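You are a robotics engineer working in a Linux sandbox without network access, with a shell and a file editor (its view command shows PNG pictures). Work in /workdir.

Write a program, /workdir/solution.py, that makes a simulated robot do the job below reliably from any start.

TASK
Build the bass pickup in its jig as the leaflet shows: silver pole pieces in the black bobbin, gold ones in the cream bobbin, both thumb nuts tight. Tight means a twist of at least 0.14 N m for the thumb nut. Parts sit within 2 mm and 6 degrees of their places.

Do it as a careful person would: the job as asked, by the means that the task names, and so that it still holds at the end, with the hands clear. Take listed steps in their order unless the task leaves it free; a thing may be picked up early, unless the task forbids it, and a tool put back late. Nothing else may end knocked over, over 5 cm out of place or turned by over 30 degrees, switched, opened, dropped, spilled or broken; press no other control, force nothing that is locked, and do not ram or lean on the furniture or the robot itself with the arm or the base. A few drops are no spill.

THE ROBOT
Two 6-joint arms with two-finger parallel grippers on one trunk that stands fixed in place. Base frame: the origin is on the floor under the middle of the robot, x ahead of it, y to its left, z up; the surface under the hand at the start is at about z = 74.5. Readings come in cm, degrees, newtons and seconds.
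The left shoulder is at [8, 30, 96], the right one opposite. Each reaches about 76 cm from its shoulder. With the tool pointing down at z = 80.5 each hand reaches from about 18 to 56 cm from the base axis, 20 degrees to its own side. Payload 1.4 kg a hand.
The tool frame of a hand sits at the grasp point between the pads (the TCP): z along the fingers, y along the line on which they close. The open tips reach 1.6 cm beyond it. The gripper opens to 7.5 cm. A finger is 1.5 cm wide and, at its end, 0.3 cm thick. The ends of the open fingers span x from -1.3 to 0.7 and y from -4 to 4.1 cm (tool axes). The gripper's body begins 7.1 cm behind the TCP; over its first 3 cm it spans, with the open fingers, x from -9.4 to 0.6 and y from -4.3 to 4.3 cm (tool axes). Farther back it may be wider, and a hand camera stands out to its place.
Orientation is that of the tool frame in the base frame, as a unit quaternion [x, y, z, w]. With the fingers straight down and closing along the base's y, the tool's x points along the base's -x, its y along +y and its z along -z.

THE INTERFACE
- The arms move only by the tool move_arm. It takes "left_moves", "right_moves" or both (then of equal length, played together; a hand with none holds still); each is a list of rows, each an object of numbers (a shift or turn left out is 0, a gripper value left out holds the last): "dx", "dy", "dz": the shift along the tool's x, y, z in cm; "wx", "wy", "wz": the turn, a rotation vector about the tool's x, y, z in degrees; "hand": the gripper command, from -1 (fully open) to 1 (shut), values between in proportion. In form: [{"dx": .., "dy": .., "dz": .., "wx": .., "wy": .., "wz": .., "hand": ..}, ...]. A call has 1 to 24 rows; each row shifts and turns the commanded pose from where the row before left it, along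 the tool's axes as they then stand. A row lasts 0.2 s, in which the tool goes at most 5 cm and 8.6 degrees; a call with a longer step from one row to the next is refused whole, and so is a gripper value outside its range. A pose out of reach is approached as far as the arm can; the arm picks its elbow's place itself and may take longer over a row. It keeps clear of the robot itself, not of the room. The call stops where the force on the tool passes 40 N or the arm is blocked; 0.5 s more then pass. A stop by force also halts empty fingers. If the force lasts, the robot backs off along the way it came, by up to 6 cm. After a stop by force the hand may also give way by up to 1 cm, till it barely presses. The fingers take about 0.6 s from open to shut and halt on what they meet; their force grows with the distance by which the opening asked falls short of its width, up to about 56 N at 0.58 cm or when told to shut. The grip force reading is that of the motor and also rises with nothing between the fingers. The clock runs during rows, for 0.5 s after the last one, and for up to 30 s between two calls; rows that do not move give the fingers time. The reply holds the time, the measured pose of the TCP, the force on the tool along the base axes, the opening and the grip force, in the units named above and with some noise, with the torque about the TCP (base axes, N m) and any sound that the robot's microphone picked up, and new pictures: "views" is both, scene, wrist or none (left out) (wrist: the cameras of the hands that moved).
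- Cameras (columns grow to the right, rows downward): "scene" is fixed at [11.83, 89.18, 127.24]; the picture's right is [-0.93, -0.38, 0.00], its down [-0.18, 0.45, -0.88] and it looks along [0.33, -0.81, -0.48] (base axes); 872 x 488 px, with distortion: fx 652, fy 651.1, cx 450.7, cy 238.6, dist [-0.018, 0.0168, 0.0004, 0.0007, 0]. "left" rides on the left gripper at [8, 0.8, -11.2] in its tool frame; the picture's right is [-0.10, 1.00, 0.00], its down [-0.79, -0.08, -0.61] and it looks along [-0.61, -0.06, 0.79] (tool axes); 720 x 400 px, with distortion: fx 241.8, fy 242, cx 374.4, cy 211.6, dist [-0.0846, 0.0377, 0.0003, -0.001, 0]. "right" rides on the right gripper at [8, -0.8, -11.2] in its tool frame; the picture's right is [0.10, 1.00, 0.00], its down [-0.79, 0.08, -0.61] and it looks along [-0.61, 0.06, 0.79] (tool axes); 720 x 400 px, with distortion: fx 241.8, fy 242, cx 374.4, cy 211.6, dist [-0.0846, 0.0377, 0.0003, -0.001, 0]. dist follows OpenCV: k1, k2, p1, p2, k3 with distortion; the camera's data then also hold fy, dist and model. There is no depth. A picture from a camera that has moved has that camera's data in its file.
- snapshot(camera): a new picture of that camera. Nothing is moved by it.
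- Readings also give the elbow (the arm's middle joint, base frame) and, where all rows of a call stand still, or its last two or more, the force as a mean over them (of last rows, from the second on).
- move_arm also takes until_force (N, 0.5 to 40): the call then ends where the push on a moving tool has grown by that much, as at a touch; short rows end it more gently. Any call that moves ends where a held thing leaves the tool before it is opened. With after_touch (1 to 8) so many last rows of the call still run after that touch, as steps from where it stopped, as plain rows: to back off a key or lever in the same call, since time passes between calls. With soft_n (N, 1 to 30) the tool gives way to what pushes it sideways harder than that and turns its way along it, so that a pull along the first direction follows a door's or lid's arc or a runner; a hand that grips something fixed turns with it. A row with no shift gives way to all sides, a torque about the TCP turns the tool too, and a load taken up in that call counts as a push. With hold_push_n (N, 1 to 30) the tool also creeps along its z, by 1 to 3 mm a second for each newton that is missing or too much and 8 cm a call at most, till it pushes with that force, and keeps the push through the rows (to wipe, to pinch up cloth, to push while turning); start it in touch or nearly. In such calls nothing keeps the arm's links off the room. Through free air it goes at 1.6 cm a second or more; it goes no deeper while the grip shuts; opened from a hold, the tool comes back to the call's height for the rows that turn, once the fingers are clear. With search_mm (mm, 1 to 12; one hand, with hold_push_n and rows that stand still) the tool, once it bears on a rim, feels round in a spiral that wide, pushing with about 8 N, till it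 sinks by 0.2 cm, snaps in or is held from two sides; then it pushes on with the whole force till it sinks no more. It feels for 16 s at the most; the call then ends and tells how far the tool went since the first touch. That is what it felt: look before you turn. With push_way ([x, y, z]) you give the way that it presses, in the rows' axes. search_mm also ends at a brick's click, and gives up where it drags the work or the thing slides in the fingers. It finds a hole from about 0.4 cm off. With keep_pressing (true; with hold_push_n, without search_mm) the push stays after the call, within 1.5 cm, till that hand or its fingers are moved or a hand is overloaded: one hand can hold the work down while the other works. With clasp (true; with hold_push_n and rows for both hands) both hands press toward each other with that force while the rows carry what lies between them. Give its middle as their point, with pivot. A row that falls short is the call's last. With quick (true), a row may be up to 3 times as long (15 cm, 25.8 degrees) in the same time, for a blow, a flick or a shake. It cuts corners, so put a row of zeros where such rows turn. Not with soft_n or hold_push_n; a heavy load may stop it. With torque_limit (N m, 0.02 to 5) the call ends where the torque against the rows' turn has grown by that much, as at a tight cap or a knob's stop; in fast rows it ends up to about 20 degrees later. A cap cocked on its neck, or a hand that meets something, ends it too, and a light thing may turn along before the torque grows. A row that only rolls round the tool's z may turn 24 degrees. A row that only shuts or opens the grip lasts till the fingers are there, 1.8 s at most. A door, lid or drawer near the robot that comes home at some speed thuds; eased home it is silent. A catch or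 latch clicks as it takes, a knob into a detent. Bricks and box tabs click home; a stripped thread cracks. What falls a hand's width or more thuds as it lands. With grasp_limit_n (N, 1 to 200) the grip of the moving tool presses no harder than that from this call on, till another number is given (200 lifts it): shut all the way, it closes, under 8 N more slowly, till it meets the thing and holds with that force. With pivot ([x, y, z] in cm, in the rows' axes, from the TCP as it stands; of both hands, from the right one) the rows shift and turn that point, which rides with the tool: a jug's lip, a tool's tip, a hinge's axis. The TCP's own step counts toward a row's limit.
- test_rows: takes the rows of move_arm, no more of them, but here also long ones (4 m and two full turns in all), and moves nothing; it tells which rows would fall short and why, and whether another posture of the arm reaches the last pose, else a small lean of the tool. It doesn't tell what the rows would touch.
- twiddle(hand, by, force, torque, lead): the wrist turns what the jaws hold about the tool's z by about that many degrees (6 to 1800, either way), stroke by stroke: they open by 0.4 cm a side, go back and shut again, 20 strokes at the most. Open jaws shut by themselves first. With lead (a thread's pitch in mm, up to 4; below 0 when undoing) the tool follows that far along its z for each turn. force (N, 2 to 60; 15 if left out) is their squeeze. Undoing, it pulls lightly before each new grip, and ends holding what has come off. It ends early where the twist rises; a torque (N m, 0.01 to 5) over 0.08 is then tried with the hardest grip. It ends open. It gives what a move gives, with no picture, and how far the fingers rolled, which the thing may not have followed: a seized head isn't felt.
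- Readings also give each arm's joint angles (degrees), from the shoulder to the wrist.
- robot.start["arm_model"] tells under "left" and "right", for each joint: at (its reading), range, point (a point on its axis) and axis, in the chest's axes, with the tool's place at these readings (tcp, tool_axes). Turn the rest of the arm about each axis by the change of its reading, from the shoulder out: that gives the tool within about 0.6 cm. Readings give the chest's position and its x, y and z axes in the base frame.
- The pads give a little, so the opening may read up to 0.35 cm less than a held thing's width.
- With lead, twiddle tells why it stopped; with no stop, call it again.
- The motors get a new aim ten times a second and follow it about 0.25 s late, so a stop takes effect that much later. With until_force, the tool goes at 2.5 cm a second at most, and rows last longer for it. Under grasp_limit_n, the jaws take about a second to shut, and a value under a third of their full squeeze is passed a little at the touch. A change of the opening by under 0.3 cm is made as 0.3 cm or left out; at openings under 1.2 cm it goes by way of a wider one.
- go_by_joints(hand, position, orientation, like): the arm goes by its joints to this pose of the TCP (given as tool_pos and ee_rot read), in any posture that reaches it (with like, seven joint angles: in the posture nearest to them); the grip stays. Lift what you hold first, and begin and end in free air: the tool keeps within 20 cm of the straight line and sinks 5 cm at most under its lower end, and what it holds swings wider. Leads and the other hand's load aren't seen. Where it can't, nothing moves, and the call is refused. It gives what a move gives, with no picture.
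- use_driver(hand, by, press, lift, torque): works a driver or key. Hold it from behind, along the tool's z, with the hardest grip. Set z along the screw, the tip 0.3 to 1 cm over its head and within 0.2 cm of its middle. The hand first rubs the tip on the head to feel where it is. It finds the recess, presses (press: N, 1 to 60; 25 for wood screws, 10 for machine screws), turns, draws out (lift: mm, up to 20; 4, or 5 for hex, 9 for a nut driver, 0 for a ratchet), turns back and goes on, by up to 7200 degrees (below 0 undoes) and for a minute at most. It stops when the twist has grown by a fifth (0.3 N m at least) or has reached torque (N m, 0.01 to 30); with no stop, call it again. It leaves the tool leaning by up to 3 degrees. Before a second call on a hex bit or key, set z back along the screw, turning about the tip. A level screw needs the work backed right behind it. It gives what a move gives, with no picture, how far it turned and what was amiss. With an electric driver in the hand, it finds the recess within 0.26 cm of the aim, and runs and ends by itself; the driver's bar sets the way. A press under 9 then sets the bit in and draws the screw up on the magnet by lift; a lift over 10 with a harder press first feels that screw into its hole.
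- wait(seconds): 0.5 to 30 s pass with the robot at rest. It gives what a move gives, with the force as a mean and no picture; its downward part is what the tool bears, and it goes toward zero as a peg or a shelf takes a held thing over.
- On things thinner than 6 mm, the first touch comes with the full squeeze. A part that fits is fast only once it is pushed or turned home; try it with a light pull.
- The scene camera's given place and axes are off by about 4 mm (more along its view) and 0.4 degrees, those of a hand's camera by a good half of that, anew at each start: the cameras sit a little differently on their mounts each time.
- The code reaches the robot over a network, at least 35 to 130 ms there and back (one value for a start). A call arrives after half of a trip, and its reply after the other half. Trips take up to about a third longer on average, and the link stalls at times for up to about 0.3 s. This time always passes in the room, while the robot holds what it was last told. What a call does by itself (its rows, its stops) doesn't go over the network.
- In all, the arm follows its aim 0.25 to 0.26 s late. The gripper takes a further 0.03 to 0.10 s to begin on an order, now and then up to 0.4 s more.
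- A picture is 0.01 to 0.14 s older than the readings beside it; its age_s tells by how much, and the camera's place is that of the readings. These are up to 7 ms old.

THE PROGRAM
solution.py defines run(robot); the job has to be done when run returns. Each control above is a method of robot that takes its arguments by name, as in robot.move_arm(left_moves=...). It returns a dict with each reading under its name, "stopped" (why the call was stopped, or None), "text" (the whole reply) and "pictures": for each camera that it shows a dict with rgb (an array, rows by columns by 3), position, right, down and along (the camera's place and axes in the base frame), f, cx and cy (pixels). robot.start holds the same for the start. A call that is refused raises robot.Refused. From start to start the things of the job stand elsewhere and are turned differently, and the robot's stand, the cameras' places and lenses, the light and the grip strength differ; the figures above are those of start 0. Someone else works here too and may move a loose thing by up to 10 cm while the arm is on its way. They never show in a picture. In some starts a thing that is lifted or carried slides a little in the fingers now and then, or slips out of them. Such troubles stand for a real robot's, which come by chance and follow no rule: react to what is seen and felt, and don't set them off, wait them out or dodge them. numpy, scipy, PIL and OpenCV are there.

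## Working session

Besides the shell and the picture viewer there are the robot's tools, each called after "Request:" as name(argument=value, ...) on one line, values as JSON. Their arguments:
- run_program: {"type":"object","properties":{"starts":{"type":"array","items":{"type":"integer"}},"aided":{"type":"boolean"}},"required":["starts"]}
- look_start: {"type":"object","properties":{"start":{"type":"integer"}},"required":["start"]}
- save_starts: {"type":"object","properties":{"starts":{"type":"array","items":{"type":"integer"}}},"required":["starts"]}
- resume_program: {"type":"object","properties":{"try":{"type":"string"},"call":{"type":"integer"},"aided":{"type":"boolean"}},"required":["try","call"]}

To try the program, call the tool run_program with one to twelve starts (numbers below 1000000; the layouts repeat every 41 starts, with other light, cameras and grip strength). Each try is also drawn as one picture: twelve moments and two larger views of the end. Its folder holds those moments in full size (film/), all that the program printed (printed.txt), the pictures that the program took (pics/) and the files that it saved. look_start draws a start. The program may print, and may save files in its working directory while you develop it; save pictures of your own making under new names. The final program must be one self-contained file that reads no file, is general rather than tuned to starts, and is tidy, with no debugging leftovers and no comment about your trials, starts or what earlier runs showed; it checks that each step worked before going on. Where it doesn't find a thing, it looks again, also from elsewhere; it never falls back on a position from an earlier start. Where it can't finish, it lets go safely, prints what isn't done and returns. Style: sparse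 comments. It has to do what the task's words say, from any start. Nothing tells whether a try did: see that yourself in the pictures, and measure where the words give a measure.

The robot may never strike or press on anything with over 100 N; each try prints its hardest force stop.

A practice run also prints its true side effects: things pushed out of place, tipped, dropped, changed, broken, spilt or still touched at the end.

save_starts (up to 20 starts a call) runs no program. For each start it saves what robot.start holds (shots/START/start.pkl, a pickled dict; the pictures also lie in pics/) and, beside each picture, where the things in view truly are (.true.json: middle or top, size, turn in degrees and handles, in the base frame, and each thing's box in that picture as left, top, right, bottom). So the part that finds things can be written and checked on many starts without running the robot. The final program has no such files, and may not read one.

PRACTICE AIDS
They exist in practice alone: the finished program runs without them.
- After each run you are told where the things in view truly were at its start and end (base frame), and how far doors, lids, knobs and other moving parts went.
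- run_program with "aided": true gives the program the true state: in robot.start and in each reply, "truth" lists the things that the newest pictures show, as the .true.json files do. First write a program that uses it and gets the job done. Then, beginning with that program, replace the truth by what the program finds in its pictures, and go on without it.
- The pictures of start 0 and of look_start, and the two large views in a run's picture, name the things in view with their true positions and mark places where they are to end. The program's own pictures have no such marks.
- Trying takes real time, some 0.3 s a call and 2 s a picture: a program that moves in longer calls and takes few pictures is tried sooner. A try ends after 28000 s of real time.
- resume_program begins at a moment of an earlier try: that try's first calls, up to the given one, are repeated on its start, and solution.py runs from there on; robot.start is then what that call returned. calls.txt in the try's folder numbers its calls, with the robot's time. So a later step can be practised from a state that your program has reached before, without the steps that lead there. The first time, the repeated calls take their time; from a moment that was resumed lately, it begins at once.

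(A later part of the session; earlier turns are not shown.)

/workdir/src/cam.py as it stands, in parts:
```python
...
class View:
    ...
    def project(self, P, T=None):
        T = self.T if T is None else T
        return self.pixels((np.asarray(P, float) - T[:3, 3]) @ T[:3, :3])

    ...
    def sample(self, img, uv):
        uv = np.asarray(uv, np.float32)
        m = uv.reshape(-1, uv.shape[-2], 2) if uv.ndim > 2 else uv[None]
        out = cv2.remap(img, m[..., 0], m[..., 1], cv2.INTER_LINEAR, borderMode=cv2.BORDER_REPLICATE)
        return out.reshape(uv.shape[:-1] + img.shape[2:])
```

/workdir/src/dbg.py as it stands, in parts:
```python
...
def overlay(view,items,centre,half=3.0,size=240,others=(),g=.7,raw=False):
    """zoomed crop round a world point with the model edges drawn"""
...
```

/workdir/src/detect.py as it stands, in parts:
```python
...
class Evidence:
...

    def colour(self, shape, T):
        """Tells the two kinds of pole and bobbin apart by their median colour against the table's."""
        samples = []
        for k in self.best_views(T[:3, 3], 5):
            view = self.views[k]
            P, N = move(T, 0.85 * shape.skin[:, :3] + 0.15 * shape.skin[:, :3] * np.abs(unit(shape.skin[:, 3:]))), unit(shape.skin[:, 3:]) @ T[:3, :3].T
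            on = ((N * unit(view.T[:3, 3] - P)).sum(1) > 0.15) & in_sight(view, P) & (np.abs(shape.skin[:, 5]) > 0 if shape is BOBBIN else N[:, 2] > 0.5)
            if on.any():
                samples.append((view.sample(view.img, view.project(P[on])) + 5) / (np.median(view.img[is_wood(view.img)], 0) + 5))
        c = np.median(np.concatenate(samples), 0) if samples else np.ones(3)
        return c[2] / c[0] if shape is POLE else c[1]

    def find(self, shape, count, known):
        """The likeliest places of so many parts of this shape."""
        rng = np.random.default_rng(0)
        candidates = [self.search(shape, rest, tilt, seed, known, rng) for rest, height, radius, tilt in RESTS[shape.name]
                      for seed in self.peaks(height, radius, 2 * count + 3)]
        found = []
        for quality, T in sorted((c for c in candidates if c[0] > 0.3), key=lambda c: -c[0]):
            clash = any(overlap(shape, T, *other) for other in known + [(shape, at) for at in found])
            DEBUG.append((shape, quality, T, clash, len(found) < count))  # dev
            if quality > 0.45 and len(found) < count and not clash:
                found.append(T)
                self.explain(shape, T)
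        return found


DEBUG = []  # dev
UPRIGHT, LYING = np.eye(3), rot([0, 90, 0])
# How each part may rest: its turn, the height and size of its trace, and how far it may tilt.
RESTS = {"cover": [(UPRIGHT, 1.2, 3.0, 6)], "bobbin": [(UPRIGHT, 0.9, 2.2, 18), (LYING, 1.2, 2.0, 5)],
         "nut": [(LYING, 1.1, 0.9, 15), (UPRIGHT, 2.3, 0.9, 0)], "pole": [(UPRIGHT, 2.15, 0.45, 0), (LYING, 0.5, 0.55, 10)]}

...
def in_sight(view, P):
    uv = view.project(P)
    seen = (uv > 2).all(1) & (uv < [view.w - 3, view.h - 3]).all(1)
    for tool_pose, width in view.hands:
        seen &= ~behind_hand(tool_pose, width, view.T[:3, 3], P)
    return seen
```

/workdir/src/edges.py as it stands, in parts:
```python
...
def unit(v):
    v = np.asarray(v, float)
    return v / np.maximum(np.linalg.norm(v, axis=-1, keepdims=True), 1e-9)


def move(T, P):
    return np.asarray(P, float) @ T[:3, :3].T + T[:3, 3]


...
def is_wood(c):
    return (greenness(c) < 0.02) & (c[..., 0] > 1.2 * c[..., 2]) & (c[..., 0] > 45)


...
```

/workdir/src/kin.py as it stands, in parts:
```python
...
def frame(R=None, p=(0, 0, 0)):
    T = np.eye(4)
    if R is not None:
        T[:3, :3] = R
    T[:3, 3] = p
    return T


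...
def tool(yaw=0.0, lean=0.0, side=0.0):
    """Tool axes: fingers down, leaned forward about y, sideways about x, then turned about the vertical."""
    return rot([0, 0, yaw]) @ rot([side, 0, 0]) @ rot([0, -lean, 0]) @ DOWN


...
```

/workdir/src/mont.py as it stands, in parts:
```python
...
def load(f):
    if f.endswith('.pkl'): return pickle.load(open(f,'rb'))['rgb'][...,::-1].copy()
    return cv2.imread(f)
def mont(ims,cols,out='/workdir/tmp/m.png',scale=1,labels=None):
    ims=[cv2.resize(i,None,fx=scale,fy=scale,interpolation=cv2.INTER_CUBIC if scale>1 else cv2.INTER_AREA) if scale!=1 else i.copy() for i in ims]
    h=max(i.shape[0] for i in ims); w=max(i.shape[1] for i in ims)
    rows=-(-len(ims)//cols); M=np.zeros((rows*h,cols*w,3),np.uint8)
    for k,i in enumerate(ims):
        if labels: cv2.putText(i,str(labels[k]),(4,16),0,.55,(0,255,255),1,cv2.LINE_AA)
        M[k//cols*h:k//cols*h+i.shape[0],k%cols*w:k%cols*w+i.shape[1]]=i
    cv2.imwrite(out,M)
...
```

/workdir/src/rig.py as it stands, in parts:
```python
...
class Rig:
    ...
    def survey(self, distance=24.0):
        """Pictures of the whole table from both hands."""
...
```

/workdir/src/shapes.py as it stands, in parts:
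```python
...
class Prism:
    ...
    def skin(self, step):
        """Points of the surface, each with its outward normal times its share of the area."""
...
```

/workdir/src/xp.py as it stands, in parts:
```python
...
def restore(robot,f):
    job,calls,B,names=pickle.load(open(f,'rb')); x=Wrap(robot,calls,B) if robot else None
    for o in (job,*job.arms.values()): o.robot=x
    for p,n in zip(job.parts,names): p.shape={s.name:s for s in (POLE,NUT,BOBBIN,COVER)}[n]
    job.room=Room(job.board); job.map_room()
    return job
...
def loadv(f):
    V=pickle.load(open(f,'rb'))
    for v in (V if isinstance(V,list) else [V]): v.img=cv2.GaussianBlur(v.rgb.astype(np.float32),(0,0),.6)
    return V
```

View /workdir/start0/pics/000_scene.png

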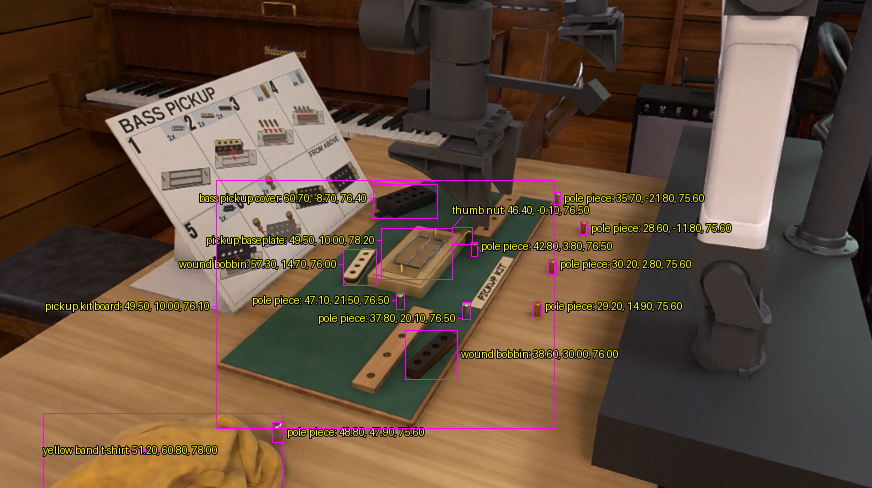

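```bash
cd /workdir; for r in 049 050 051 052; do echo == $r; ./lg $r | head -40 | cut -c1-190; done; grep -h "=== saved" runs/0{28,41,42,43,47,48}*/log.txt
```

```text
== 049
[[-0.87  0.    0.5  -0.52]
 [ 0.    1.    0.    0.  ]
 [-0.5   0.   -0.87  2.11]
 [ 0.    0.    0.    1.  ]]
[([49.5, 3.8, 79.5], 47.0)]
force 33 None 2.06 [-0.18, -0.08, 0.01]
   None [-0.14, -0.01, 0.16] [6.6, -6.0, 0.4] 31.1 [-0.19  0.13 -0.32  0.12  0.07 -0.39] [([49.5, 3.8, 79.5], 46.0)]
   None [-0.1, 0.07, 0.06] [7.5, -4.6, 0.0] 30.8 [-0.15 -0.15 -0.01 -0.13  0.06 -0.3 ] [([49.4, 3.8, 79.5], 44.0)]
   None [-0.08, 0.05, 0.12] [3.8, -1.2, 0.1] 31.7 [ 0.01 -0.16 -0.02 -0.18 -0.33 -1.14] [([49.4, 3.8, 79.5], 37.0)]
force 33 0.12 2.06 [0.0, 0.01, -0.02]
!! stopped stopped in row 3 (left hand): the torque grew by the amount asked; the commanded pose is now the measured one 798
   stopped in row 3 (left hand): the torque grew by the amount asked; the commanded pose is now the measured one [-0.13, -0.06, 0.02] [-0.2, 0.5, -1.2] 31.1 [  0.71  -4.03   7.81 -10.28  -4.
force 33 0.2 2.06 [-0.04, 0.09, -0.06]
   None [-0.18, -0.05, 0.07] [1.4, -0.5, -0.5] 31.0 [-0.14  0.07 -0.26  0.04  0.08 -0.33] [([49.4, 3.7, 79.5], 38.0)]
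force 45 None 2.03 [-0.09, 0.01, -0.07]
   None [-0.03, -0.05, 0.12] [0.6, -0.7, -0.1] 44.3 [-0.16 -0.24  0.29 -0.6   0.1  -0.79] [([49.4, 3.7, 79.5], 38.0)]
   None [0.12, 0.18, 0.23] [7.7, -6.2, 0.3] 45.3 [ 0.07 -0.26  0.25 -0.51 -0.59 -1.47] [([49.4, 3.7, 79.5], 36.0)]
   None [-0.2, 0.09, 0.16] [1.4, -0.4, 2.7] 44.5 [-0.02 -0.11 -0.18  0.03 -0.37 -1.13] [([49.4, 3.7, 79.5], 30.0)]
force 45 0.2 2.06 [0.05, 0.02, -0.05]
   None [-0.1, 0.02, 0.19] [7.2, -3.9, -0.5] 43.9 [-0.2   0.14 -0.48  0.47 -0.06 -0.76] [([49.4, 3.7, 79.5], 29.0)]
== 050
[([49.5, 3.8, 79.5], -77.0)]
[([49.5, 3.8, 79.5], -77.0)] [ 1.03 -1.1  -0.42 -4.38 -3.47  0.5 ]
!! stopped the jaws are shut, and hold nothing 768
0.05 time_s: 1157.5 | left_tool_pos: [23.77, 42.49, 99.18] | left_ee_rot: [-0.334, 0.942, 0.008, -0.018] | left_ft_force: [1.9, 2.0, 1.1] | left_mean force: [2.03, 1.02, 0.99] | left_wrist_t
!! stopped the jaws are shut, and hold nothing 770
0.1 time_s: 1159.7 | left_tool_pos: [23.77, 42.49, 99.18] | left_ee_rot: [-0.334, 0.942, 0.008, -0.018] | left_ft_force: [2.3, 0.1, 0.9] | left_mean force: [2.25, 1.01, 1.05] | left_wrist_to
!! stopped the jaws are shut, and hold nothing 772
0.14 time_s: 1162.0 | left_tool_pos: [23.77, 42.49, 99.18] | left_ee_rot: [-0.334, 0.942, 0.008, -0.018] | left_ft_force: [2.0, 0.8, 0.5] | left_mean force: [2.17, 0.86, 0.78] | left_wrist_t
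!! stopped the jaws are shut, and hold nothing 774
0.14 time_s: 1164.2 | left_tool_pos: [23.77, 42.49, 99.18] | left_ee_rot: [-0.334, 0.942, 0.008, -0.018] | left_ft_force: [2.6, 0.9, 1.1] | left_mean force: [2.14, 0.93, 0.93] | left_wrist_t
!! stopped the jaws are shut, and hold nothing 776
0.18 time_s: 1166.5 | left_tool_pos: [23.77, 42.49, 99.18] | left_ee_rot: [-0.334, 0.942, 0.008, -0.018] | left_ft_force: [1.7, 1.3, 1.0] | left_mean force: [2.17, 0.96, 0.86] | left_wrist_t
!! stopped the jaws are shut, and hold nothing 778
0.22 time_s: 1168.7 | left_tool_pos: [23.77, 42.49, 99.18] | left_ee_rot: [-0.334, 0.942, 0.008, -0.018] | left_ft_force: [1.4, 0.3, 0.5] | left_mean force: [2.11, 0.87, 0.74] | left_wrist_t
!! stopped the jaws are shut, and hold nothing 780
0.26 time_s: 1171.0 | left_tool_pos: [23.77, 42.49, 99.18] | left_ee_rot: [-0.334, 0.942, 0.008, -0.018] | left_ft_force: [2.6, 1.0, -0.2] | left_mean force: [2.03, 1.24, 0.82] | left_wrist_
!! stopped the jaws are shut, and hold nothing 782
0.3 time_s: 1173.2 | left_tool_pos: [23.77, 42.49, 99.18] | left_ee_rot: [-0.334, 0.942, 0.008, -0.018] | left_ft_force: [1.4, 0.9, 1.5] | left_mean force: [2.38, 0.95, 0.84] | left_wrist_to
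== 051
left [  0. -25.   0.] [-0.44  0.    2.15]
[([49.5, 3.8, 79.5], 47.0)]
force 33 0 0 2.06 [-0.07, 0.06, 0.01] [-0.13  0.08 -0.11]
   None [-0.05, -0.06, 0.07] [-2.9, 0.8, -0.2] 30.9 [-0.14 -0.21  0.13 -0.5  -0.2  -0.38] [([49.5, 3.8, 79.5], 45.0)] 789
   None [0.05, -0.04, 0.1] [-3.9, 2.3, 0.2] 30.5 [-0.12  0.01 -0.13 -0.04 -0.31 -0.6 ] [([49.5, 3.8, 79.5], 43.0)] 791
force 33 -0.5 0 2.06 [0.1, -0.02, -0.05] [ 0.2  -0.05  0.28]
   None [0.01, -0.18, 0.09] [-9.3, 3.3, -0.2] 31.9 [-0.04  0.09  0.18 -0.02 -0.04 -0.66] [([49.5, 3.8, 79.5], 42.0)] 799
   None [0.0, -0.11, 0.1] [-9.5, 4.3, 0.8] 31.3 [-0.14  0.18  0.11  0.01  0.16 -0.2 ] [([49.5, 3.8, 79.5], 40.0)] 801
force 33 -0.5 1 2.06 [-0.22, 0.12, 0.0] [ 0.33 -0.12  0.08]
   None [-0.07, 0.06, 0.14] [-1.0, 1.3, -0.3] 31.3 [-0.1  -0.25  0.32  0.39 -0.02 -1.04] [([49.5, 3.8, 79.5], 40.0)] 809
   None [-0.08, -0.09, 0.06] [-6.3, 1.8, 0.2] 31.2 [-0.03 -0.21  0.5  -0.25  0.04 -0.56] [([49.5, 3.8, 79.5], 38.0)] 811
force 33 0 1 2.06 [-0.15, 0.03, 0.1] [-0.06  0.14 -0.13]
   None [0.03, -0.01, 0.25] [-2.2, 2.6, -0.4] 29.0 [-0.13  0.1  -0.57  0.45 -0.26 -1.04] [([49.5, 3.8, 79.5], 39.0)] 819
   None [0.0, 0.02, 0.04] [-7.1, 3.7, 0.1] 29.2 [-0.02 -0.23  0.17 -0.27 -0.43 -0.4 ] [([49.5, 3.8, 79.5], 38.0)] 821
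right [  0. -30.   0.] [-0.52  0.    2.11]
[([49.5, 3.8, 79.5], 41.0)]
force 33 0 0 2.06 [0.16, -0.13, 0.03] [ 0.02 -0.04 -0.07]
   None [-0.06, 0.06, 0.27] [5.8, 3.5, -1.3] 30.5 [ 0.1   0.2  -0.38  0.57 -0.69 -1.34] [([49.5, 3.7, 79.5], 40.0)] 835
   None [0.12, 0.02, 0.36] [-6.5, -7.9, 0.7] 31.3 [ 0.11 -0.16 -0.28  0.32 -0.89 -1.41] [([49.5, 3.7, 79.5], 40.0)] 837
force 33 -0.5 0 2.06 [-0.02, 0.03, 0.01] [-0.04 -0.05 -0.33]
   None [0.08, -0.1, 0.29] [0.0, 0.0, -0.3] 31.1 [-0.13 -0.28 -0.09 -0.52 -0.61 -1.14] [([49.5, 3.7, 79.5], 40.0)] 845
   None [0.1, -0.02, 0.24] [-6.4, -6.3, 0.1] 31.1 [-0.01 -0.3  -0.3  -0.84 -0.86 -1.24] [([49.5, 3.7, 79.5], 26.0)] 847
force 33 -0.5 1 2.06 [0.03, -0.05, 0.01] [-0.03 -0.03 -0.05]
   None [-0.07, 0.18, 0.23] [9.8, 5.2, -2.1] 31.0 [-0.03 -0.13  0.09  0.32 -0.85 -1.49] [([49.5, 3.8, 79.5], 26.0)] 855
   None [0.08, 0.04, 0.38] [0.6, -1.4, -0.3] 31.6 [-0.09  0.03 -0.74  0.64 -1.11 -1.73] [([49.5, 3.8, 79.5], 18.0)] 857
force 33 0 1 2.06 [0.03, 0.02, 0.02] [-0.03  0.03  0.16]
   None [0.0, 0.07, 0.33] [7.9, 4.5, -0.5] 31.5 [-0.21  0.02  0.4  -0.38 -0.83 -1.32] [([49.4, 3.8, 79.5], 18.0)] 865
   None [0.05, -0.02, 0.37] [-4.5, -5.2, -0.4] 31.5 [-0.03  0.24 -0.58  0.7  -0.47 -1.3 ] [([49.4, 3.8, 79.5], 18.0)] 867
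== 052
left 0 -30.0 [-37.  53.  65.  50.  28.  62.] [  2.  -8.  16. -20. -11. -31.] [-0.01, 0.0, 0.13] [4.2, -3.6, -1.6] 2.06 [-0.23 -0.1   0.12 -0.57  0.02 -0.93] 45.0 788
left 25 -35.0 [-25.  47.  78.  34. -27. -50.] [  1.  14. -27.  32.  -7. -35.] [-0.12, -0.13, 0.18] [-11.5, 5.2, 1.3] 2.06 [ 0.05  0.31 -0.73  0.75  0.09 -0.81] 43.0 797
left 28 -25.0 [-30.  48.  76.  34.  -7. -19.] [  2.   5.  -9.  12. -11. -30.] [-0.11, -0.05, 0.05] [-7.2, 1.2, 0.4] 2.06 [-0.06 -0.15  0.01  0.03 -0.36 -0.42] 43.0 806
left 31 -20.0 [-32.  52.  67.  43.   5.  10.] [  1.   1.  -1.   2. -10. -29.] [0.05, 0.0, 0.1] [0.6, -1.2, 1.1] 2.06 [-0.13 -0.2   0.17 -0.23 -0.24 -0.65] 43.0 815
left 34 -25.0 [-34.  51.  69.  43.  18.  40.] [  2.  -4.   7. -10. -12. -29.] [0.04, 0.03, 0.26] [6.3, -4.8, -1.0] 2.06 [-0.19 -0.03 -0.09  0.06 -0.38 -0.93] 36.0 824
right 0 -30.0 [38. 48. 76. 23. -1. -9.] [  3.   4.  -8.  11. -14. -28.] [0.08, 0.0, 0.29] [-1.6, -2.8, 0.2] 2.06 [ 0.01  0.24 -0.52  0.47 -0.73 -1.55] 35.0 836
right 3 -30.0 [35. 49. 74. 25. 15. 20.] [  3.  -1.   2.  -3. -16. -28.] [-0.09, -0.02, 0.27] [0.5, -1.0, 0.1] 2.06 [ 0.02 -0.04  0.02 -0.06 -0.76 -1.38] 35.0 845
right 6 -35.0 [31. 53. 66. 36. 32. 51.] [  3.  -8.  16. -20. -14. -30.] [0.02, 0.03, 0.31] [4.2, 2.1, -2.4] 2.06 [-0.15 -0.06  0.21 -0.35 -0.82 -1.45] 35.0 854
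right 33 -45.0 [ 45.  45.  88.   9. -27. -37.] [  3.  16. -32.  40. -13. -37.] [0.15, 0.05, 0.26] [-5.2, -8.0, 1.1] 2.06 [-0.17  0.46 -1.25  1.19 -0.8  -0.96] 35.0 863
=== saved stock call 60 time 99.8 pics 26
=== saved b0_0 call 101 time 144.4 pics 18
=== saved b0_1 call 128 time 173.2 pics 30
=== saved b0_2 call 155 time 201.7 pics 42
=== saved b0_3 call 182 time 229.8 pics 54
=== saved b1_0 call 209 time 261.4 pics 66
=== saved b1_1 call 240 time 291.9 pics 80
=== saved b1_2 call 267 time 321.1 pics 92
=== saved b1_4 call 323 time 380.7 pics 117
=== saved b1_5 call 350 time 410.3 pics 129
=== saved pole0 call 237 time 297.6 pics 9
=== saved pole1 call 269 time 334.5 pics 18
=== saved pole2 call 299 time 377.9 pics 27
=== saved pole3 call 328 time 419.7 pics 37
=== saved pole4 call 379 time 477.2 pics 48
=== saved pole5 call 415 time 538.3 pics 60
=== saved pole6 call 436 time 567.0 pics 68
=== saved pole7 call 470 time 612.3 pics 81
=== saved cover call 511 time 672.6 pics 13
=== saved nut0 call 538 time 716.5 pics 8
=== saved tight0 call 781 time 1206.5 pics 62
```

```bash
cd /workdir; ./lg 048 | cut -c1-210 | head -70
```

```text
route nut [ -3.04 -10.09   1.12] right cost 4.2 direct inf to [-10.69 -15.23   1.05] [0. 1. 0.] G [   0.    127.28 -127.28] [ 0.    1.35 -0.  ]
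  refit nut share 0.31 [ 0.01  0.02 -0.16  0.27 -0.01 -0.  ] [329] TRUE[-0.13 -0.   -0.12] t80 y-63 #540
  off [ 0.06  0.08 -0.35  0.08 -0.11 -4.03] [ 30.55  35.04 102.68   3.58  24.51  25.6 ]
  refit nut share 0.25 [ 0.01  0.03  0.3  -0.    0.01 -0.  ] [225] TRUE[-0.13 -0.01 -0.11] t80 y-63 #542
found nut [ -2.88 -10.06   1.04] [-0.91  0.36  0.19] 0.60985756
Traceback (most recent call last):
  File "solution.py", line 9, in run
    j.start_nut(nuts[1],j.studs[1]); save(j,'nut1'); break
    ~~~~~~~~~~~^^^^^^^^^^^^^^^^^^^^
  File "/workdir/src/job.py", line 125, in start_nut
    self.fetch(part, goal)
    ~~~~~~~~~~^^^^^^^^^^^^
  File "/workdir/src/bench.py", line 229, in fetch
    self.pick(part, arm, T, number)
    ~~~~~~~~~^^^^^^^^^^^^^^^^^^^^^^
  File "/workdir/src/bench.py", line 150, in pick
    raise Trouble(f"the {part.shape.name} was not where it had been")
rig.Trouble: the nut was not where it had been
route nut [ -2.88 -10.06   1.04] right cost 5.0 direct inf to [-10.69 -15.23   1.05] [0. 1. 0.] G [   0.    127.28 -127.28] [ 0.    1.35 -0.  ]
  refit nut share 0.47 [-0.   -0.01  0.38  0.   -0.01 -0.  ] [254] TRUE[-0.02 -0.03 -0.04] t80 y-63 #549
  off [ 0.16 -0.3   0.44 -0.61  0.19 -3.8 ] [29.72 52.8  65.68 44.78 26.3  31.9 ]
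  refit nut share 0.36 [-0.02 -0.06 -0.27  0.03  0.02 -0.  ] [162] TRUE[-0.05 -0.05 -0.04] t80 y-63 #551
  off [ 0.02 -0.26  0.11 -0.2   0.35  0.08] [30.19 54.87 71.22 37.03 26.3  31.8 ]
  refit nut share 0.45 [-0.01 -0.03  0.24  0.03 -0.02 -0.  ] [163] TRUE[-0.08 -0.03 -0.04] t80 y-63 #553
  off [ 0.31  0.41  0.25 -0.18  0.11  0.17] [30.68 54.61 71.5  36.3  25.49 31.5 ]
  closed 2.97 3.0
  refit nut share 0.38 [-0.01 -0.02  0.25  0.02 -0.01  0.  ] [155] TRUE[-0.15 -0.14  0.05] t80 y-62 #555
  in hand [-0.15 -0.02  1.34] [ 0.01  1.   -0.01]
carry cost [0.]
  held nut share 0.40 [ 0.01  0.    0.03  0.03 -0.02  0.02] 371 TRUE[-0.16  0.01  0.09] t91 y-90 #558
  lower [ 0.06  0.07 -0.03 -0.09 -0.09 -0.19]
  held nut share 0.41 [ 0.   -0.    0.   -0.    0.01 -0.01] 348 TRUE[-0.09  0.06  0.09] t91 y-89 #560
  lower [-0.14  0.25 -0.02 -0.11 -0.08  0.02]
route nut [-10.69 -15.23   1.05] left cost 1.4 direct 1.4 to [-0.04  6.06  4.5 ] [-0.  0.  1.] G [ 0. 50.  0.] [0.8  0.   1.57]
  refit nut share 0.49 [ 0.05  0.    0.49 -0.1  -0.49  0.  ] [211] TRUE[-0.01  0.22 -0.05] t80 y74 #567
  off [ 0.49  0.41  0.43 -0.35 -0.5  -4.26] [-38.96  37.02  98.92  16.81 -29.58 -44.4 ]
  refit nut share 0.41 [ 0.13 -0.   -1.71 -0.07 -0.21  0.01] [169] TRUE[ 0.07  0.43 -0.06] t80 y74 #569
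  off [ 0.06 -0.   -1.66  0.04 -0.17  0.02] [-40.01  42.62 100.51   9.6  -28.8  -42.9 ]
  closed 2.06 2.15
  refit nut share 0.50 [-0.01  0.    1.4  -0.06 -0.03 -0.  ] [173] TRUE[-0.    0.46 -0.06] t80 y76 #571
  in hand [-0.99 -0.07  1.64] [ 0.77  0.01 -0.64]
carry cost [0.42]
  held nut share 0.54 [-0.01  0.04 -0.02  0.02 -0.02  0.01] 348 TRUE[-0.08 -0.12  0.49] t9 y33 #575
  held nut share 0.55 [ 0.02  0.27  0.02  0.01 -0.01  0.  ] 339 TRUE[-0.02 -0.05  0.46] t9 y33 #577
  peck left 0.03 d1 0.45 felt 0.42 seen 0.54 shares 0.33 0.47 T [-0.14  0.46 -0.37 -0.16  0.04 -0.42] rim [-0.28  0.41 -0.37 -0.17  0.14 -0.  ] true TRUE[-0.26 -0.06  0.  ] t9 y33 #585 [  2.42  56.56 
  in jig seated [-0.09  6.05  4.46] [  0.26  -0.07 -70.  ] seated 0.17 TRUE[-0.91 -0.85  0.14] t36 y32 #592
Traceback (most recent call last):
  File "solution.py", line 9, in run
    j.start_nut(nuts[1],j.studs[1]); save(j,'nut1'); break
    ~~~~~~~~~~~^^^^^^^^^^^^^^^^^^^^
  File "/workdir/src/job.py", line 129, in start_nut
    self.see_in_jig(part, [("seated", part.pose, [1.0] * 3, (0.06, 0.06, 0.15))])
    ~~~~~~~~~~~~~~~^^^^^^^^^^^^^^^^^^^^^^^^^^^^^^^^^^^^^^^^^^^^^^^^^^^^^^^^^^^^^^
  File "/workdir/src/job.py", line 34, in see_in_jig
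    raise Trouble(f"the {part.shape.name} is not where it was put")
rig.Trouble: the nut is not where it was put
Traceback (most recent call last):
  File "solution.py", line 9, in run
    j.start_nut(nuts[1],j.studs[1]); save(j,'nut1'); break
    ~~~~~~~~~~~^^^^^^^^^^^^^^^^^^^^
  File "/workdir/src/job.py", line 125, in start_nut
    self.fetch(part, goal)
    ~~~~~~~~~~^^^^^^^^^^^^
  File "/workdir/src/bench.py", line 228, in fetch
    arm, T, number, target = self.route(part, goal)
                             ~~~~~~~~~~^^^^^^^^^^^^
  File "/workdir/src/bench.py", line 117, in route
    start, end = costs(part.pose) + [[0.3 * (hand not in self.busy)] for hand in HANDS], costs(goal)
                 ~~~~~^^^^^^^^^^^
  File "/workdir/src/bench.py", line 115, in costs
```

```bash
cd /workdir; cat tmp/det.py; cat tmp/pl.py; ls runs/026_start1 runs/027_start1 runs/042_start0 | head -60; python3 - <<'E'
import json,glob
f=sorted(glob.glob('/workdir/shots/0/pics/*.true.json')+glob.glob('/workdir/shots/0/*.true.json'))
print(f); print(json.dumps(json.load(open(f[0]))[:4])[:1500])
E
```

```text
import sys; sys.path.insert(0,'/workdir/src')
from xp import *
import detect
tl=lambda T:np.degrees(np.arccos(min(T[2,2],1)))
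for f in sys.argv[1:]:
    V=loadv(f'/workdir/runs/{f}/survey.pkl'); TR=truth_of(V); t=time.time(); ev=Evidence(V,V[0].board); known=[]; DEBUG.clear()
    for shape,n in ((COVER,1),(BOBBIN,2),(NUT,2),(POLE,8)):
        known+=[(shape,T) for T in ev.find(shape,n,known)]
    out=''
    for shape,c,tilt in TR:
        m=[(q,T,cl,room) for sh,q,T,cl,room in DEBUG if sh is shape and np.linalg.norm(T[:3,3]-c)<.5]
        k=[T for sh,T in known if sh is shape and np.linalg.norm(T[:3,3]-c)<.5]
        if not k: out+='\n  MISS %s %s %s %s\n'%(shape.name,c,tilt,[round(float(x[0]),2) for x in m])
        else:
            e=k[0][:3,3]-c; out+='%s %.2f e%.0f,%.0f%s%s | '%(shape.name[0],m[0][0],np.linalg.norm(e[:2])*100,e[2]*100,' TILT%d/%d'%(tl(k[0]),tilt) if min(abs(tl(k[0])-tilt),abs(180-tl(k[0])-tilt) if shape is not NUT else 99)>5 else '',' c%.2f'%ev.colour(shape,k[0]) if shape in(POLE,BOBBIN) else '')
    fp=[(sh.name,round(float(q),2),T[:3,3].round(1).tolist()) for sh,q,T,cl,room in DEBUG if q>.4 and not cl and not any(s is sh and np.linalg.norm(T[:3,3]-c)<.5 for s,c,_ in TR)]
    print(f,len(V),'views %.0fs'%(time.time()-t),out,'\n  FP',fp,flush=True)
import sys; sys.path.insert(0,'/workdir/src')
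from xp import *
import json
Arm.sync=lambda s:None
class Fake:
    def __init__(s,i): s.start=pickle.load(open(f'/workdir/shots/{i}/start.pkl','rb'))
def items(i):
    out={}
    for c in ('scene','left','right'):
        for t in json.load(open(f'/workdir/shots/{i}/pics/000_{c}.true.json'))['things']: out[(t['name'],tuple(t['centre']))]=t
    return list(out.values())
def desc(G,T,h): 
    return ''
if __name__=='__main__':
  print({k:len(g.poses) for k,g in GRASPS.items()})
  for i in map(int,sys.argv[1:]):
    it=items(i); B=true_board(it); f=Fake(i); room=Room(B); arms={h:Arm(f,h,B) for h in HANDS}
    out='%2d jig %.1f %5.1f yaw %4.0f |'%(i,*B[:2,3],rotvec(B[:3,:3])[2])
    for name,goals in (('bobbin',[(0.9,0,3.35)]),('cover',[(0,0,3.9)]),('pole',[(ROW,2.85,3.9),(ROW,-2.85,3.9)]),('nut',[(0,STUD,4.08),(0,-STUD,4.08)])):
        g=GRASPS[name]
        for p in goals:
            out+=' '+name[0]+':'
            for h in HANDS:
                c,T=reach_costs(arms[h],room,g,frame(None,p)); c=c+g.costs; k=c.argmin()
                out+='%4.1f'%c[k]+('(%2.0f)'%np.degrees(np.arcsin(abs(T[k][2,1]))) if name in('bobbin','cover') else '')+' '
    for t in it:
        if t['name'] in('wound bobbin','bass pickup cover'):
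            sh=SH[t['name']]; g=GRASPS[sh.name]; P=inv(B)@frame(rot([0,0,t['yaw']+90]),t['centre']); P[2,3]+=.05
            b=[]
            for h in HANDS:
                c,T=reach_costs(arms[h],room,g,P); c=c+g.costs; k=c.argmin(); b.append((c[k],np.degrees(np.arcsin(abs(T[k][2,1])))))
            out+=' %s t%d %.1f(%.0f)'%(sh.name[0].upper(),t['tilt'],*min(b))
    print(out,flush=True)
runs/026_start1:
calls.txt
film
film.png
log.txt
pics
printed.txt
solution.py
survey.pkl

runs/027_start1:
calls.txt
film
film.png
log.txt
pics
printed.txt
solution.py
survey.pkl

runs/042_start0:
calls.txt
film
film.png
log.txt
pics
pole0.state
pole1.state
pole2.state
pole3.state
pole4.state
pole5.state
pole6.state
pole7.state
printed.txt
solution.py
v0212.view
v0214.view
v0216.view
v0218.view
v0221.view
v0223.view
v0231.view
v0235.view
v0237.view
v0239.view
v0241.view
v0243.view
v0245.view
v0248.view
v0250.view
v0263.view
v0267.view
v0269.view
v0272.view
v0274.view
v0276.view
v0278.view
v0282.view
v0284.view
['/workdir/shots/0/pics/000_left.true.json', '/workdir/shots/0/pics/000_right.true.json', '/workdir/shots/0/pics/000_scene.true.json']Traceback (most recent call last):
  File "<stdin>", line 3, in <module>
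KeyError: slice(None, 4, None)
```

```bash
cd /workdir; cp -r src old/src_1130; python3 - <<'E'
import re
def sub(f,a,b,n=1):
    s=open(f).read(); assert a in s,(f,a); open(f,'w').write(s.replace(a,b,n))
f='src/detect.py'
s=open(f).read()
a=s.index('    def colour(self, shape, T):'); b=s.index('    def find(self, shape, count, known):')
s=s[:a]+s[b:]
s=s.replace('''    def find(self, shape, count, known):
        """The likeliest places of so many parts of this shape."""''','''    def find(self, shape, count, known, misses=()):
        """The likeliest places of so many parts of this shape; a place where the fingers found nothing counts less."""''')
s=s.replace('''        found = []
        for quality, T in sorted((c for c in candidates if c[0] > 0.3), key=lambda c: -c[0]):''','''        candidates = [(quality - 0.1 * sum(np.linalg.norm(T[:3, 3] - p) < 0.6 for p in misses), T) for quality, T in candidates if quality > 0.3]
        found = []
        for quality, T in sorted(candidates, key=lambda c: -c[0]):''')
s=s.replace('''UPRIGHT, LYING = np.eye(3), rot([0, 90, 0])''','''UPRIGHT, LYING, NUT_LYING, UPTURNED = (rot([0, angle, 0]) for angle in (0, 90, 79.5, 180))''')
s=s.replace('''"nut": [(LYING, 1.1, 0.9, 15), (UPRIGHT, 2.3, 0.9, 0)], "pole": [(UPRIGHT, 2.15, 0.45, 0), (LYING, 0.5, 0.55, 10)]}''',
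'''"nut": [(NUT_LYING, 1.1, 0.9, 12), (UPRIGHT, 2.3, 0.9, 0), (UPTURNED, 0.9, 0.9, 0)],
         "pole": [(UPRIGHT, 2.15, 0.45, 0), (LYING, 0.5, 0.55, 10)]}''')
s+='''

def paleness(shape, T, views):
    """Above 0 for a silver pole or a cream bobbin, by its median colour against the wood's."""
    normals = unit(shape.skin[:, 3:])
    P, N = move(T, shape.skin[:, :3] * (0.85 + 0.15 * np.abs(normals))), normals @ T[:3, :3].T
    telling, samples = np.abs(normals[:, 2]) > 0 if shape is BOBBIN else N[:, 2] > 0.5, []
    for view in sorted(views, key=lambda view: np.linalg.norm(view.T[:3, 3] - T[:3, 3])):
        on, wood = telling & ((N * unit(view.T[:3, 3] - P)).sum(1) > 0.15) & in_sight(view, P), view.img[is_wood(view.img)]
        if on.any() and len(wood) and len(samples) < 4:
            samples.append((view.sample(view.img, view.project(P[on])) + 5) / (np.median(wood, 0) + 5))
    if not samples:
        return 0.0
    c = np.median(np.concatenate(samples), 0)
    return math.log(c[2] / c[0] / 1.05 if shape is POLE else c[1] / 0.75)
'''
open(f,'w').write(s)
E
cat > tmp/col.py <<'E'
import sys; sys.path.insert(0,'/workdir/src')
from xp import *
import glob
for f in sorted(glob.glob('/workdir/tmp/known_*.pkl')):
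    n=f.split('_')[-1][:-4]; K=pickle.load(open(f,'rb'))
    for g in glob.glob(f'/workdir/runs/02[67]_start{n}/survey.pkl'):
        V=loadv(g); K2=K if isinstance(K,list) else K[0]
        sh={s.name:s for s in (POLE,NUT,BOBBIN,COVER)}
        name=lambda s:s if isinstance(s,str) else s.name
        print(g.split('/')[-2],'P',np.sort([paleness(POLE,k[1],V) for k in K2 if name(k[0])=='pole']),'B',np.sort([paleness(BOBBIN,k[1],V) for k in K2 if name(k[0])=='bobbin']))
E
python3 tmp/col.py
```

```text
Traceback (most recent call last):
  File "/workdir/tmp/col.py", line 10, in <module>
    print(g.split('/')[-2],'P',np.sort([paleness(POLE,k[1],V) for k in K2 if name(k[0])=='pole']),'B',np.sort([paleness(BOBBIN,k[1],V) for k in K2 if name(k[0])=='bobbin']))
                                                                             ~~~~^^^^^^
  File "/workdir/tmp/col.py", line 9, in <lambda>
    name=lambda s:s if isinstance(s,str) else s.name
                                              ^^^^^^
AttributeError: 'numpy.float64' object has no attribute 'name'
```

```bash
cd /workdir; cat tmp/cache.py; python3 -c "
import pickle,sys; sys.path.insert(0,'src')
K=pickle.load(open('tmp/known_1.pkl','rb')); print(type(K),len(K),[type(k) for k in K]); print(K[-1] if len(str(K[-1]))<900 else str(K[-1])[:900])"
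```

```text
import sys; sys.path.insert(0,'/workdir/src')
from xp import *
for f in sys.argv[1:]:
    V=loadv(f'/workdir/runs/{f}/survey.pkl'); ev=Evidence(V,V[0].board); known=[]
    for shape,n in ((COVER,1),(BOBBIN,2),(NUT,2),(POLE,8)):
        known+=[(shape,T) for T in ev.find(shape,n,known)]
    TR=truth_of(V)
    miss=[(s.name,c,t) for s,c,t in TR if not any(k is s and np.linalg.norm(T[:3,3]-c)<.5 for k,T in known)]
    print(f,len(known),miss,flush=True)
    pickle.dump((V[0].board,[(s.name,T,ev.colour(s,T) if s in (POLE,BOBBIN) else 0) for s,T in known]),open(f'/workdir/tmp/known_{f.split("start")[1]}.pkl','wb'))
<class 'tuple'> 2 [<class 'numpy.ndarray'>, <class 'list'>]
[('cover', array([[ 9.49472266e-01,  3.13827140e-01, -3.86556098e-03,
         1.26867845e+01],
       [-3.13838051e-01,  9.49472887e-01, -2.62965863e-03,
        -1.65000647e+01],
       [ 2.84498709e-03,  3.70994807e-03,  9.99989071e-01,
         1.02242140e+00],
       [ 0.00000000e+00,  0.00000000e+00,  0.00000000e+00,
         1.00000000e+00]]), 0), ('bobbin', array([[ 6.66751659e-01, -7.45274887e-01, -2.75089983e-03,
         9.41343396e+00],
       [ 7.45264728e-01,  6.66757089e-01, -3.93319811e-03,
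         2.41846808e+00],
       [ 4.76549574e-03,  5.72317753e-04,  9.99988481e-01,
         6.13846232e-01],
       [ 0.00000000e+00,  0.00000000e+00,  0.00000000e+00,
         1.00000000e+00]]), np.float32(1.195385)), ('bobbin', array([[ 2.96969441e-02,  8.39846352e-02, -9.96024434e-01,
        -1.55676965e+01],
       [-3.74491338e-03, -9.96447584e-01, -8.41319715e-02,
         3.0
```

```bash
cd /workdir; sed -i 's/K2=K if isinstance(K,list) else K\[0\]/K2=K[1]/' tmp/col.py; python3 tmp/col.py; cat > tmp/col2.py <<'E'
import sys; sys.path.insert(0,'/workdir/src')
from xp import *
import glob
B=restore(None,'/workdir/runs/042_start0/pole7.state').board
for g in sorted(glob.glob('/workdir/runs/042_start0/v*.view')):
    v=loadv(g)[0]
    out=[]
    for t in v.truth:
        if t['name']=='pole piece':
            c=move(inv(B),t['centre'])
            if np.linalg.norm(c-v.tool[:3,3])<6 and c[2]<2: out.append(round(paleness(POLE,frame(None,c),[v]),2))
    if out: print(g[-9:-5],out,end=' ')
E
python3 tmp/col2.py
```

```text
026_start1 P [-0.94 -0.49 -0.18  0.37  0.45  0.5   0.56] B [-0.7  0.4]
027_start1 P [-0.65 -0.64 -0.46  0.16  0.29  0.37  0.5 ] B [-0.91  0.28]
026_start10 P [-0.88 -0.64 -0.46 -0.24  0.39  0.44  0.53  0.63] B [0.3  0.55]
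026_start15 P [-0.69 -0.6  -0.41 -0.07  0.2   0.24  0.4   0.48] B [-0.31  0.29]
026_start19 P [-0.85 -0.76 -0.73 -0.67  0.39  0.4   0.44  0.49] B [-0.51  0.  ]
026_start21 P [-0.82 -0.64 -0.58 -0.42  0.27  0.33  0.36  0.46] B [-0.99  0.55]
027_start21 P [-0.79 -0.78 -0.68 -0.58  0.22  0.43  0.48  0.49] B [-0.88  0.48]
027_start23 P [-1.12 -0.88 -0.83 -0.69  0.32  0.33  0.42  0.46] B [-0.64  0.48]
026_start25 P [-1.11 -0.91 -0.82 -0.66  0.27  0.29  0.36  0.57] B [-0.31  0.87]
027_start29 P [-0.74 -0.71 -0.57 -0.51  0.28  0.52  0.54  0.55] B [-0.59  0.  ]
026_start29 P [-0.81 -0.78 -0.67 -0.35  0.29  0.37  0.4   0.62] B [-0.68  0.  ]
026_start33 P [-0.61 -0.59 -0.52 -0.52  0.3   0.33  0.4   0.53] B [-0.81  0.39]
026_start35 P [-1.06 -0.96 -0.73 -0.28  0.29  0.5   0.51  0.65] B [-0.42  0.45]
026_start4 P [-0.6  -0.44 -0.33 -0.18  0.46  0.51  0.51  0.56] B [-0.78  0.53]
027_start40 P [-0.93 -0.92 -0.79 -0.48  0.33  0.34  0.37  0.43] B [-0.72  0.54]
026_start40 P [-0.72 -0.69 -0.55 -0.5   0.36  0.41  0.43  0.48] B [-0.65  0.54]
026_start8 P [-0.74 -0.68 -0.43 -0.41  0.34  0.45  0.46  0.48] B [-0.86  0.57]
027_start8 P [-0.91 -0.81 -0.75 -0.73  0.29  0.41  0.41  0.47] B [-0.91  0.69]
0212 [0.81] 0214 [0.27] 0216 [0.22] 0218 [0.28] 0239 [-0.1] 0241 [-0.03] 0243 [-0.01] 0245 [-0.07] 0272 [-0.05] 0274 [-0.23] 0276 [-0.21] 0278 [0.0] 0301 [-0.04] 0303 [-0.2] 0305 [0.01] 0332 [-0.08] 0334 [-0.19] 0336 [-0.14] 0338 [-0.13] 0385 [-0.01] 0387 [-0.1] 0394 [0.01] 0396 [-0.08] 0398 [0.12] 0417 [0.75] 0419 [0.78] 0421 [0.76] 0438 [0.84] 0440 [0.71] 0447 [0.83] 0449 [0.74] 0451 [0.81] 0453 [0.86] 
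```

```bash
cd /workdir; cat > tmp/col3.py <<'E'
import sys; sys.path.insert(0,'/workdir/src')
from xp import *
import glob
B=restore(None,'/workdir/runs/042_start0/pole7.state').board
ims=[];L=[]
for k in (212,214,239,243,272,274,301,305,332,385,394,398,417,419,438,447):
    v=loadv('/workdir/runs/042_start0/v%04d.view'%k)[0]
    for t in v.truth:
        if t['name']=='pole piece':
            c=move(inv(B),t['centre'])
            if np.linalg.norm(c-v.tool[:3,3])<6 and c[2]<2: ims.append(overlay(v,[],c,2.0,160,raw=True,g=1)); L.append('%d %.2f'%(k,paleness(POLE,frame(None,c),[v]))); print(k,np.median(v.img[is_wood(v.img)],0),is_wood(v.img).mean().round(2))
K=pickle.load(open('tmp/known_10.pkl','rb'))[1]; V=loadv('runs/026_start10/survey.pkl')
for n,T,_ in K:
    if n=='bobbin':
        for v in sorted(V,key=lambda v:np.linalg.norm(v.T[:3,3]-T[:3,3]))[:4]: ims.append(overlay(v,[(BOBBIN,T)],T[:3,3],6,160,g=1)); L.append('%.2f'%paleness(BOBBIN,T,[v]))
mont(ims,8,labels=L)
E
python3 tmp/col3.py
```

```text
212 [136.25  94.95  60.22] 0.51
214 [142.7   99.72  63.26] 0.51
239 [125.92  88.6   55.71] 0.74
243 [118.22  83.    51.96] 0.78
272 [120.81  83.22  52.68] 0.43
274 [116.96  80.61  51.61] 0.5
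301 [119.42  83.64  54.48] 0.48
305 [111.1   78.04  51.  ] 0.55
332 [126.89  90.3   56.9 ] 0.57
385 [156.83 111.24  71.45] 0.89
394 [162.41 115.31  74.02] 0.9
398 [158.48 111.78  71.26] 0.9
417 [166.67 120.17  80.28] 0.66
419 [155.65 112.34  74.46] 0.59
438 [137.82  96.02  60.66] 0.48
447 [142.78 101.83  66.2 ] 0.62
```

View /workdir/tmp/m.png

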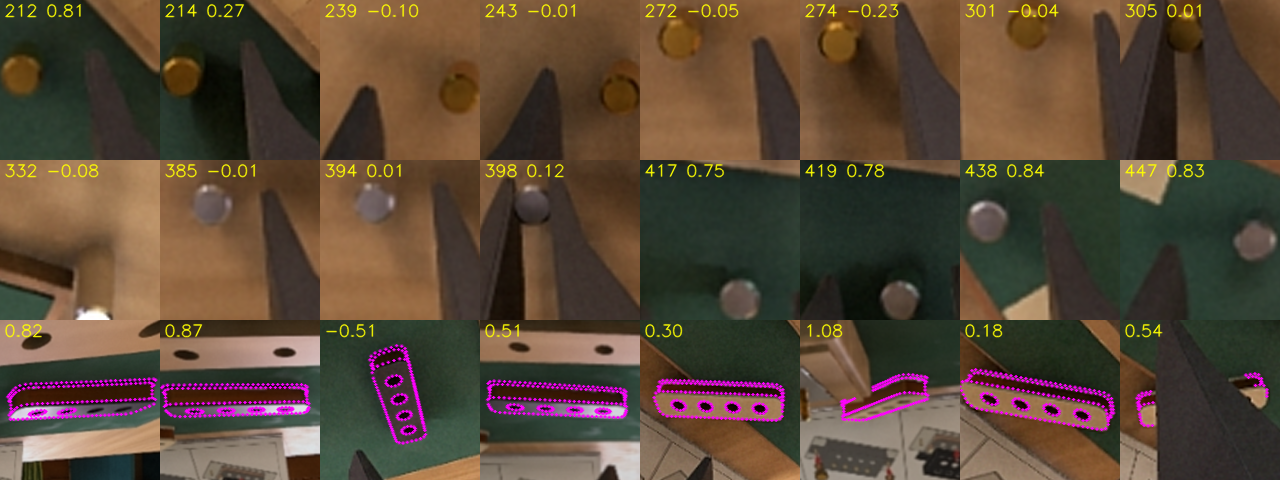

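```bash
cd /workdir; python3 - <<'E'
f='src/detect.py'
s=open(f).read()
a=s.index('def paleness')
s=s[:a]+'''def paleness(shape, T, views):
    """Above 0 for a silver pole or a cream bobbin, by its median colour against the wood's. Slanting views glare, so they come last."""
    normals = unit(shape.skin[:, 3:])
    P, N = move(T, shape.skin[:, :3] * (0.8 + 0.2 * np.abs(normals))), normals @ T[:3, :3].T
    telling, seen = np.abs(normals[:, 2]) > 0 if shape is BOBBIN else N[:, 2] > 0.5, []
    for view in views:
        facing = (N * unit(view.T[:3, 3] - P)).sum(1)
        on = telling & (facing > 0.15) & in_sight(view, P)
        if on.any():
            seen.append(((facing[on] ** 2).sum() / np.linalg.norm(view.T[:3, 3] - T[:3, 3]), view, P[on]))
    seen = [(view.sample(view.img, view.project(P)) + 5) / (np.median(view.img[is_wood(view.img)], 0) + 5)
            for worth, view, P in sorted(seen, key=lambda s: -s[0])[:3] if worth > 0.4 * max(s[0] for s in seen)]
    if not seen:
        return 0.0
    c = np.median(np.concatenate(seen), 0)
    return math.log(c[2] / c[0] / 1.05 if shape is POLE else c[1] / 0.75)
'''
open(f,'w').write(s)
E
python3 tmp/col.py; sed -i "s#^B=restore.*#B=pickle.load(open('/workdir/runs/042_start0/pole7.state','rb'))[2]#" tmp/col2.py; python3 tmp/col2.py
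```

```text
026_start1 P [-0.88 -0.69 -0.68  0.04  0.32  0.37  0.51] B [-0.82  0.35]
027_start1 P [-0.83 -0.82 -0.64  0.24  0.26  0.27  0.35] B [-0.9   0.44]
026_start10 P [-0.95 -0.8  -0.54 -0.26  0.42  0.49  0.49  0.67] B [-0.63  0.23]
026_start15 P [-0.79 -0.73 -0.68  0.12  0.2   0.3   0.44  0.49] B [-0.3   0.29]
026_start19 P [-1.   -0.78 -0.69 -0.52  0.33  0.39  0.46  0.64] B [-0.49  0.  ]
026_start21 P [-0.92 -0.82 -0.73 -0.64  0.34  0.4   0.53  0.55] B [-0.98  0.55]
027_start21 P [-0.85 -0.82 -0.8  -0.71  0.28  0.36  0.52  0.55] B [-1.11  0.5 ]
027_start23 P [-1.08 -1.05 -1.   -0.72  0.29  0.33  0.38  0.45] B [-0.56  0.4 ]
026_start25 P [-1.27 -1.   -0.92 -0.77  0.27  0.4   0.4   0.57] B [-0.75  0.71]
027_start29 P [-1.   -0.79 -0.68 -0.57  0.28  0.47  0.59  0.65] B [-0.71  0.  ]
026_start29 P [-0.87 -0.81 -0.66 -0.53  0.26  0.4   0.75  0.86] B [-0.7  0. ]
026_start33 P [-0.9  -0.78 -0.74 -0.63  0.27  0.35  0.42  0.55] B [-0.82  0.33]
026_start35 P [-1.38 -1.14 -0.98 -0.29  0.33  0.46  0.5   0.53] B [-0.58  0.41]
026_start4 P [-0.69 -0.63 -0.46 -0.44  0.55  0.55  0.56  0.64] B [-0.81  0.46]
027_start40 P [-1.11 -0.96 -0.93 -0.85  0.32  0.4   0.4   0.42] B [-0.71  0.53]
026_start40 P [-0.97 -0.81 -0.77 -0.74  0.35  0.37  0.45  0.46] B [-0.65  0.48]
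026_start8 P [-0.75 -0.63 -0.54 -0.52  0.35  0.42  0.47  0.53] B [-1.01  0.61]
027_start8 P [-0.93 -0.84 -0.82 -0.79  0.41  0.41  0.43  0.44] B [-0.94  0.69]
0212 [-0.75] 0214 [-1.2] 0216 [-1.29] 0218 [-1.12] 0239 [-0.97] 0241 [-1.16] 0243 [-1.12] 0245 [-1.14] 0272 [-0.75] 0274 [-0.68] 0276 [-0.67] 0278 [-0.66] 0301 [-0.78] 0303 [-0.81] 0305 [-0.84] 0332 [0.69] 0334 [0.65] 0336 [0.62] 0338 [0.64] 0385 [0.5] 0387 [0.57] 0394 [0.54] 0396 [0.54] 0398 [0.56] 0417 [0.42] 0419 [0.27] 0421 [0.16] 0438 [0.57] 0440 [0.44] 0447 [0.41] 0449 [0.42] 0451 [0.41] 0453 [0.55] 
```

```bash
cd /workdir; df -h . | tail -1; du -sh runs; ls runs/048_start0/pics | head -8; ls runs/048_start0/pics | wc -l; ls runs/048_start0/*.view | head -3;  ls runs/048_start0/*.view | wc -l; head -5 runs/048_start0/calls.txt | cut -c1-200; tail -3 runs/048_start0/calls.txt | cut -c1-200; du -sh runs/048_start0/pics; cat runs/048_start0/printed.txt | head
```

```text
/dev/vda        252G  4.2G   78G   6% /
2.3G	runs
592_right.json
592_right.png
594_right.json
594_right.png
596_right.json
596_right.png
599_right.json
599_right.png
126
runs/048_start0/v0540.view
runs/048_start0/v0542.view
runs/048_start0/v0545.view
62
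1 1.8 s go_by_joints
2 2.8 s go_by_joints
3 6.0 s move_arm
4 6.8 s move_arm
5 10.6 s move_arm
779 1200.5 s move_arm
780 1205.5 s move_arm
781 1206.5 s move_arm
25M	runs/048_start0/pics
```

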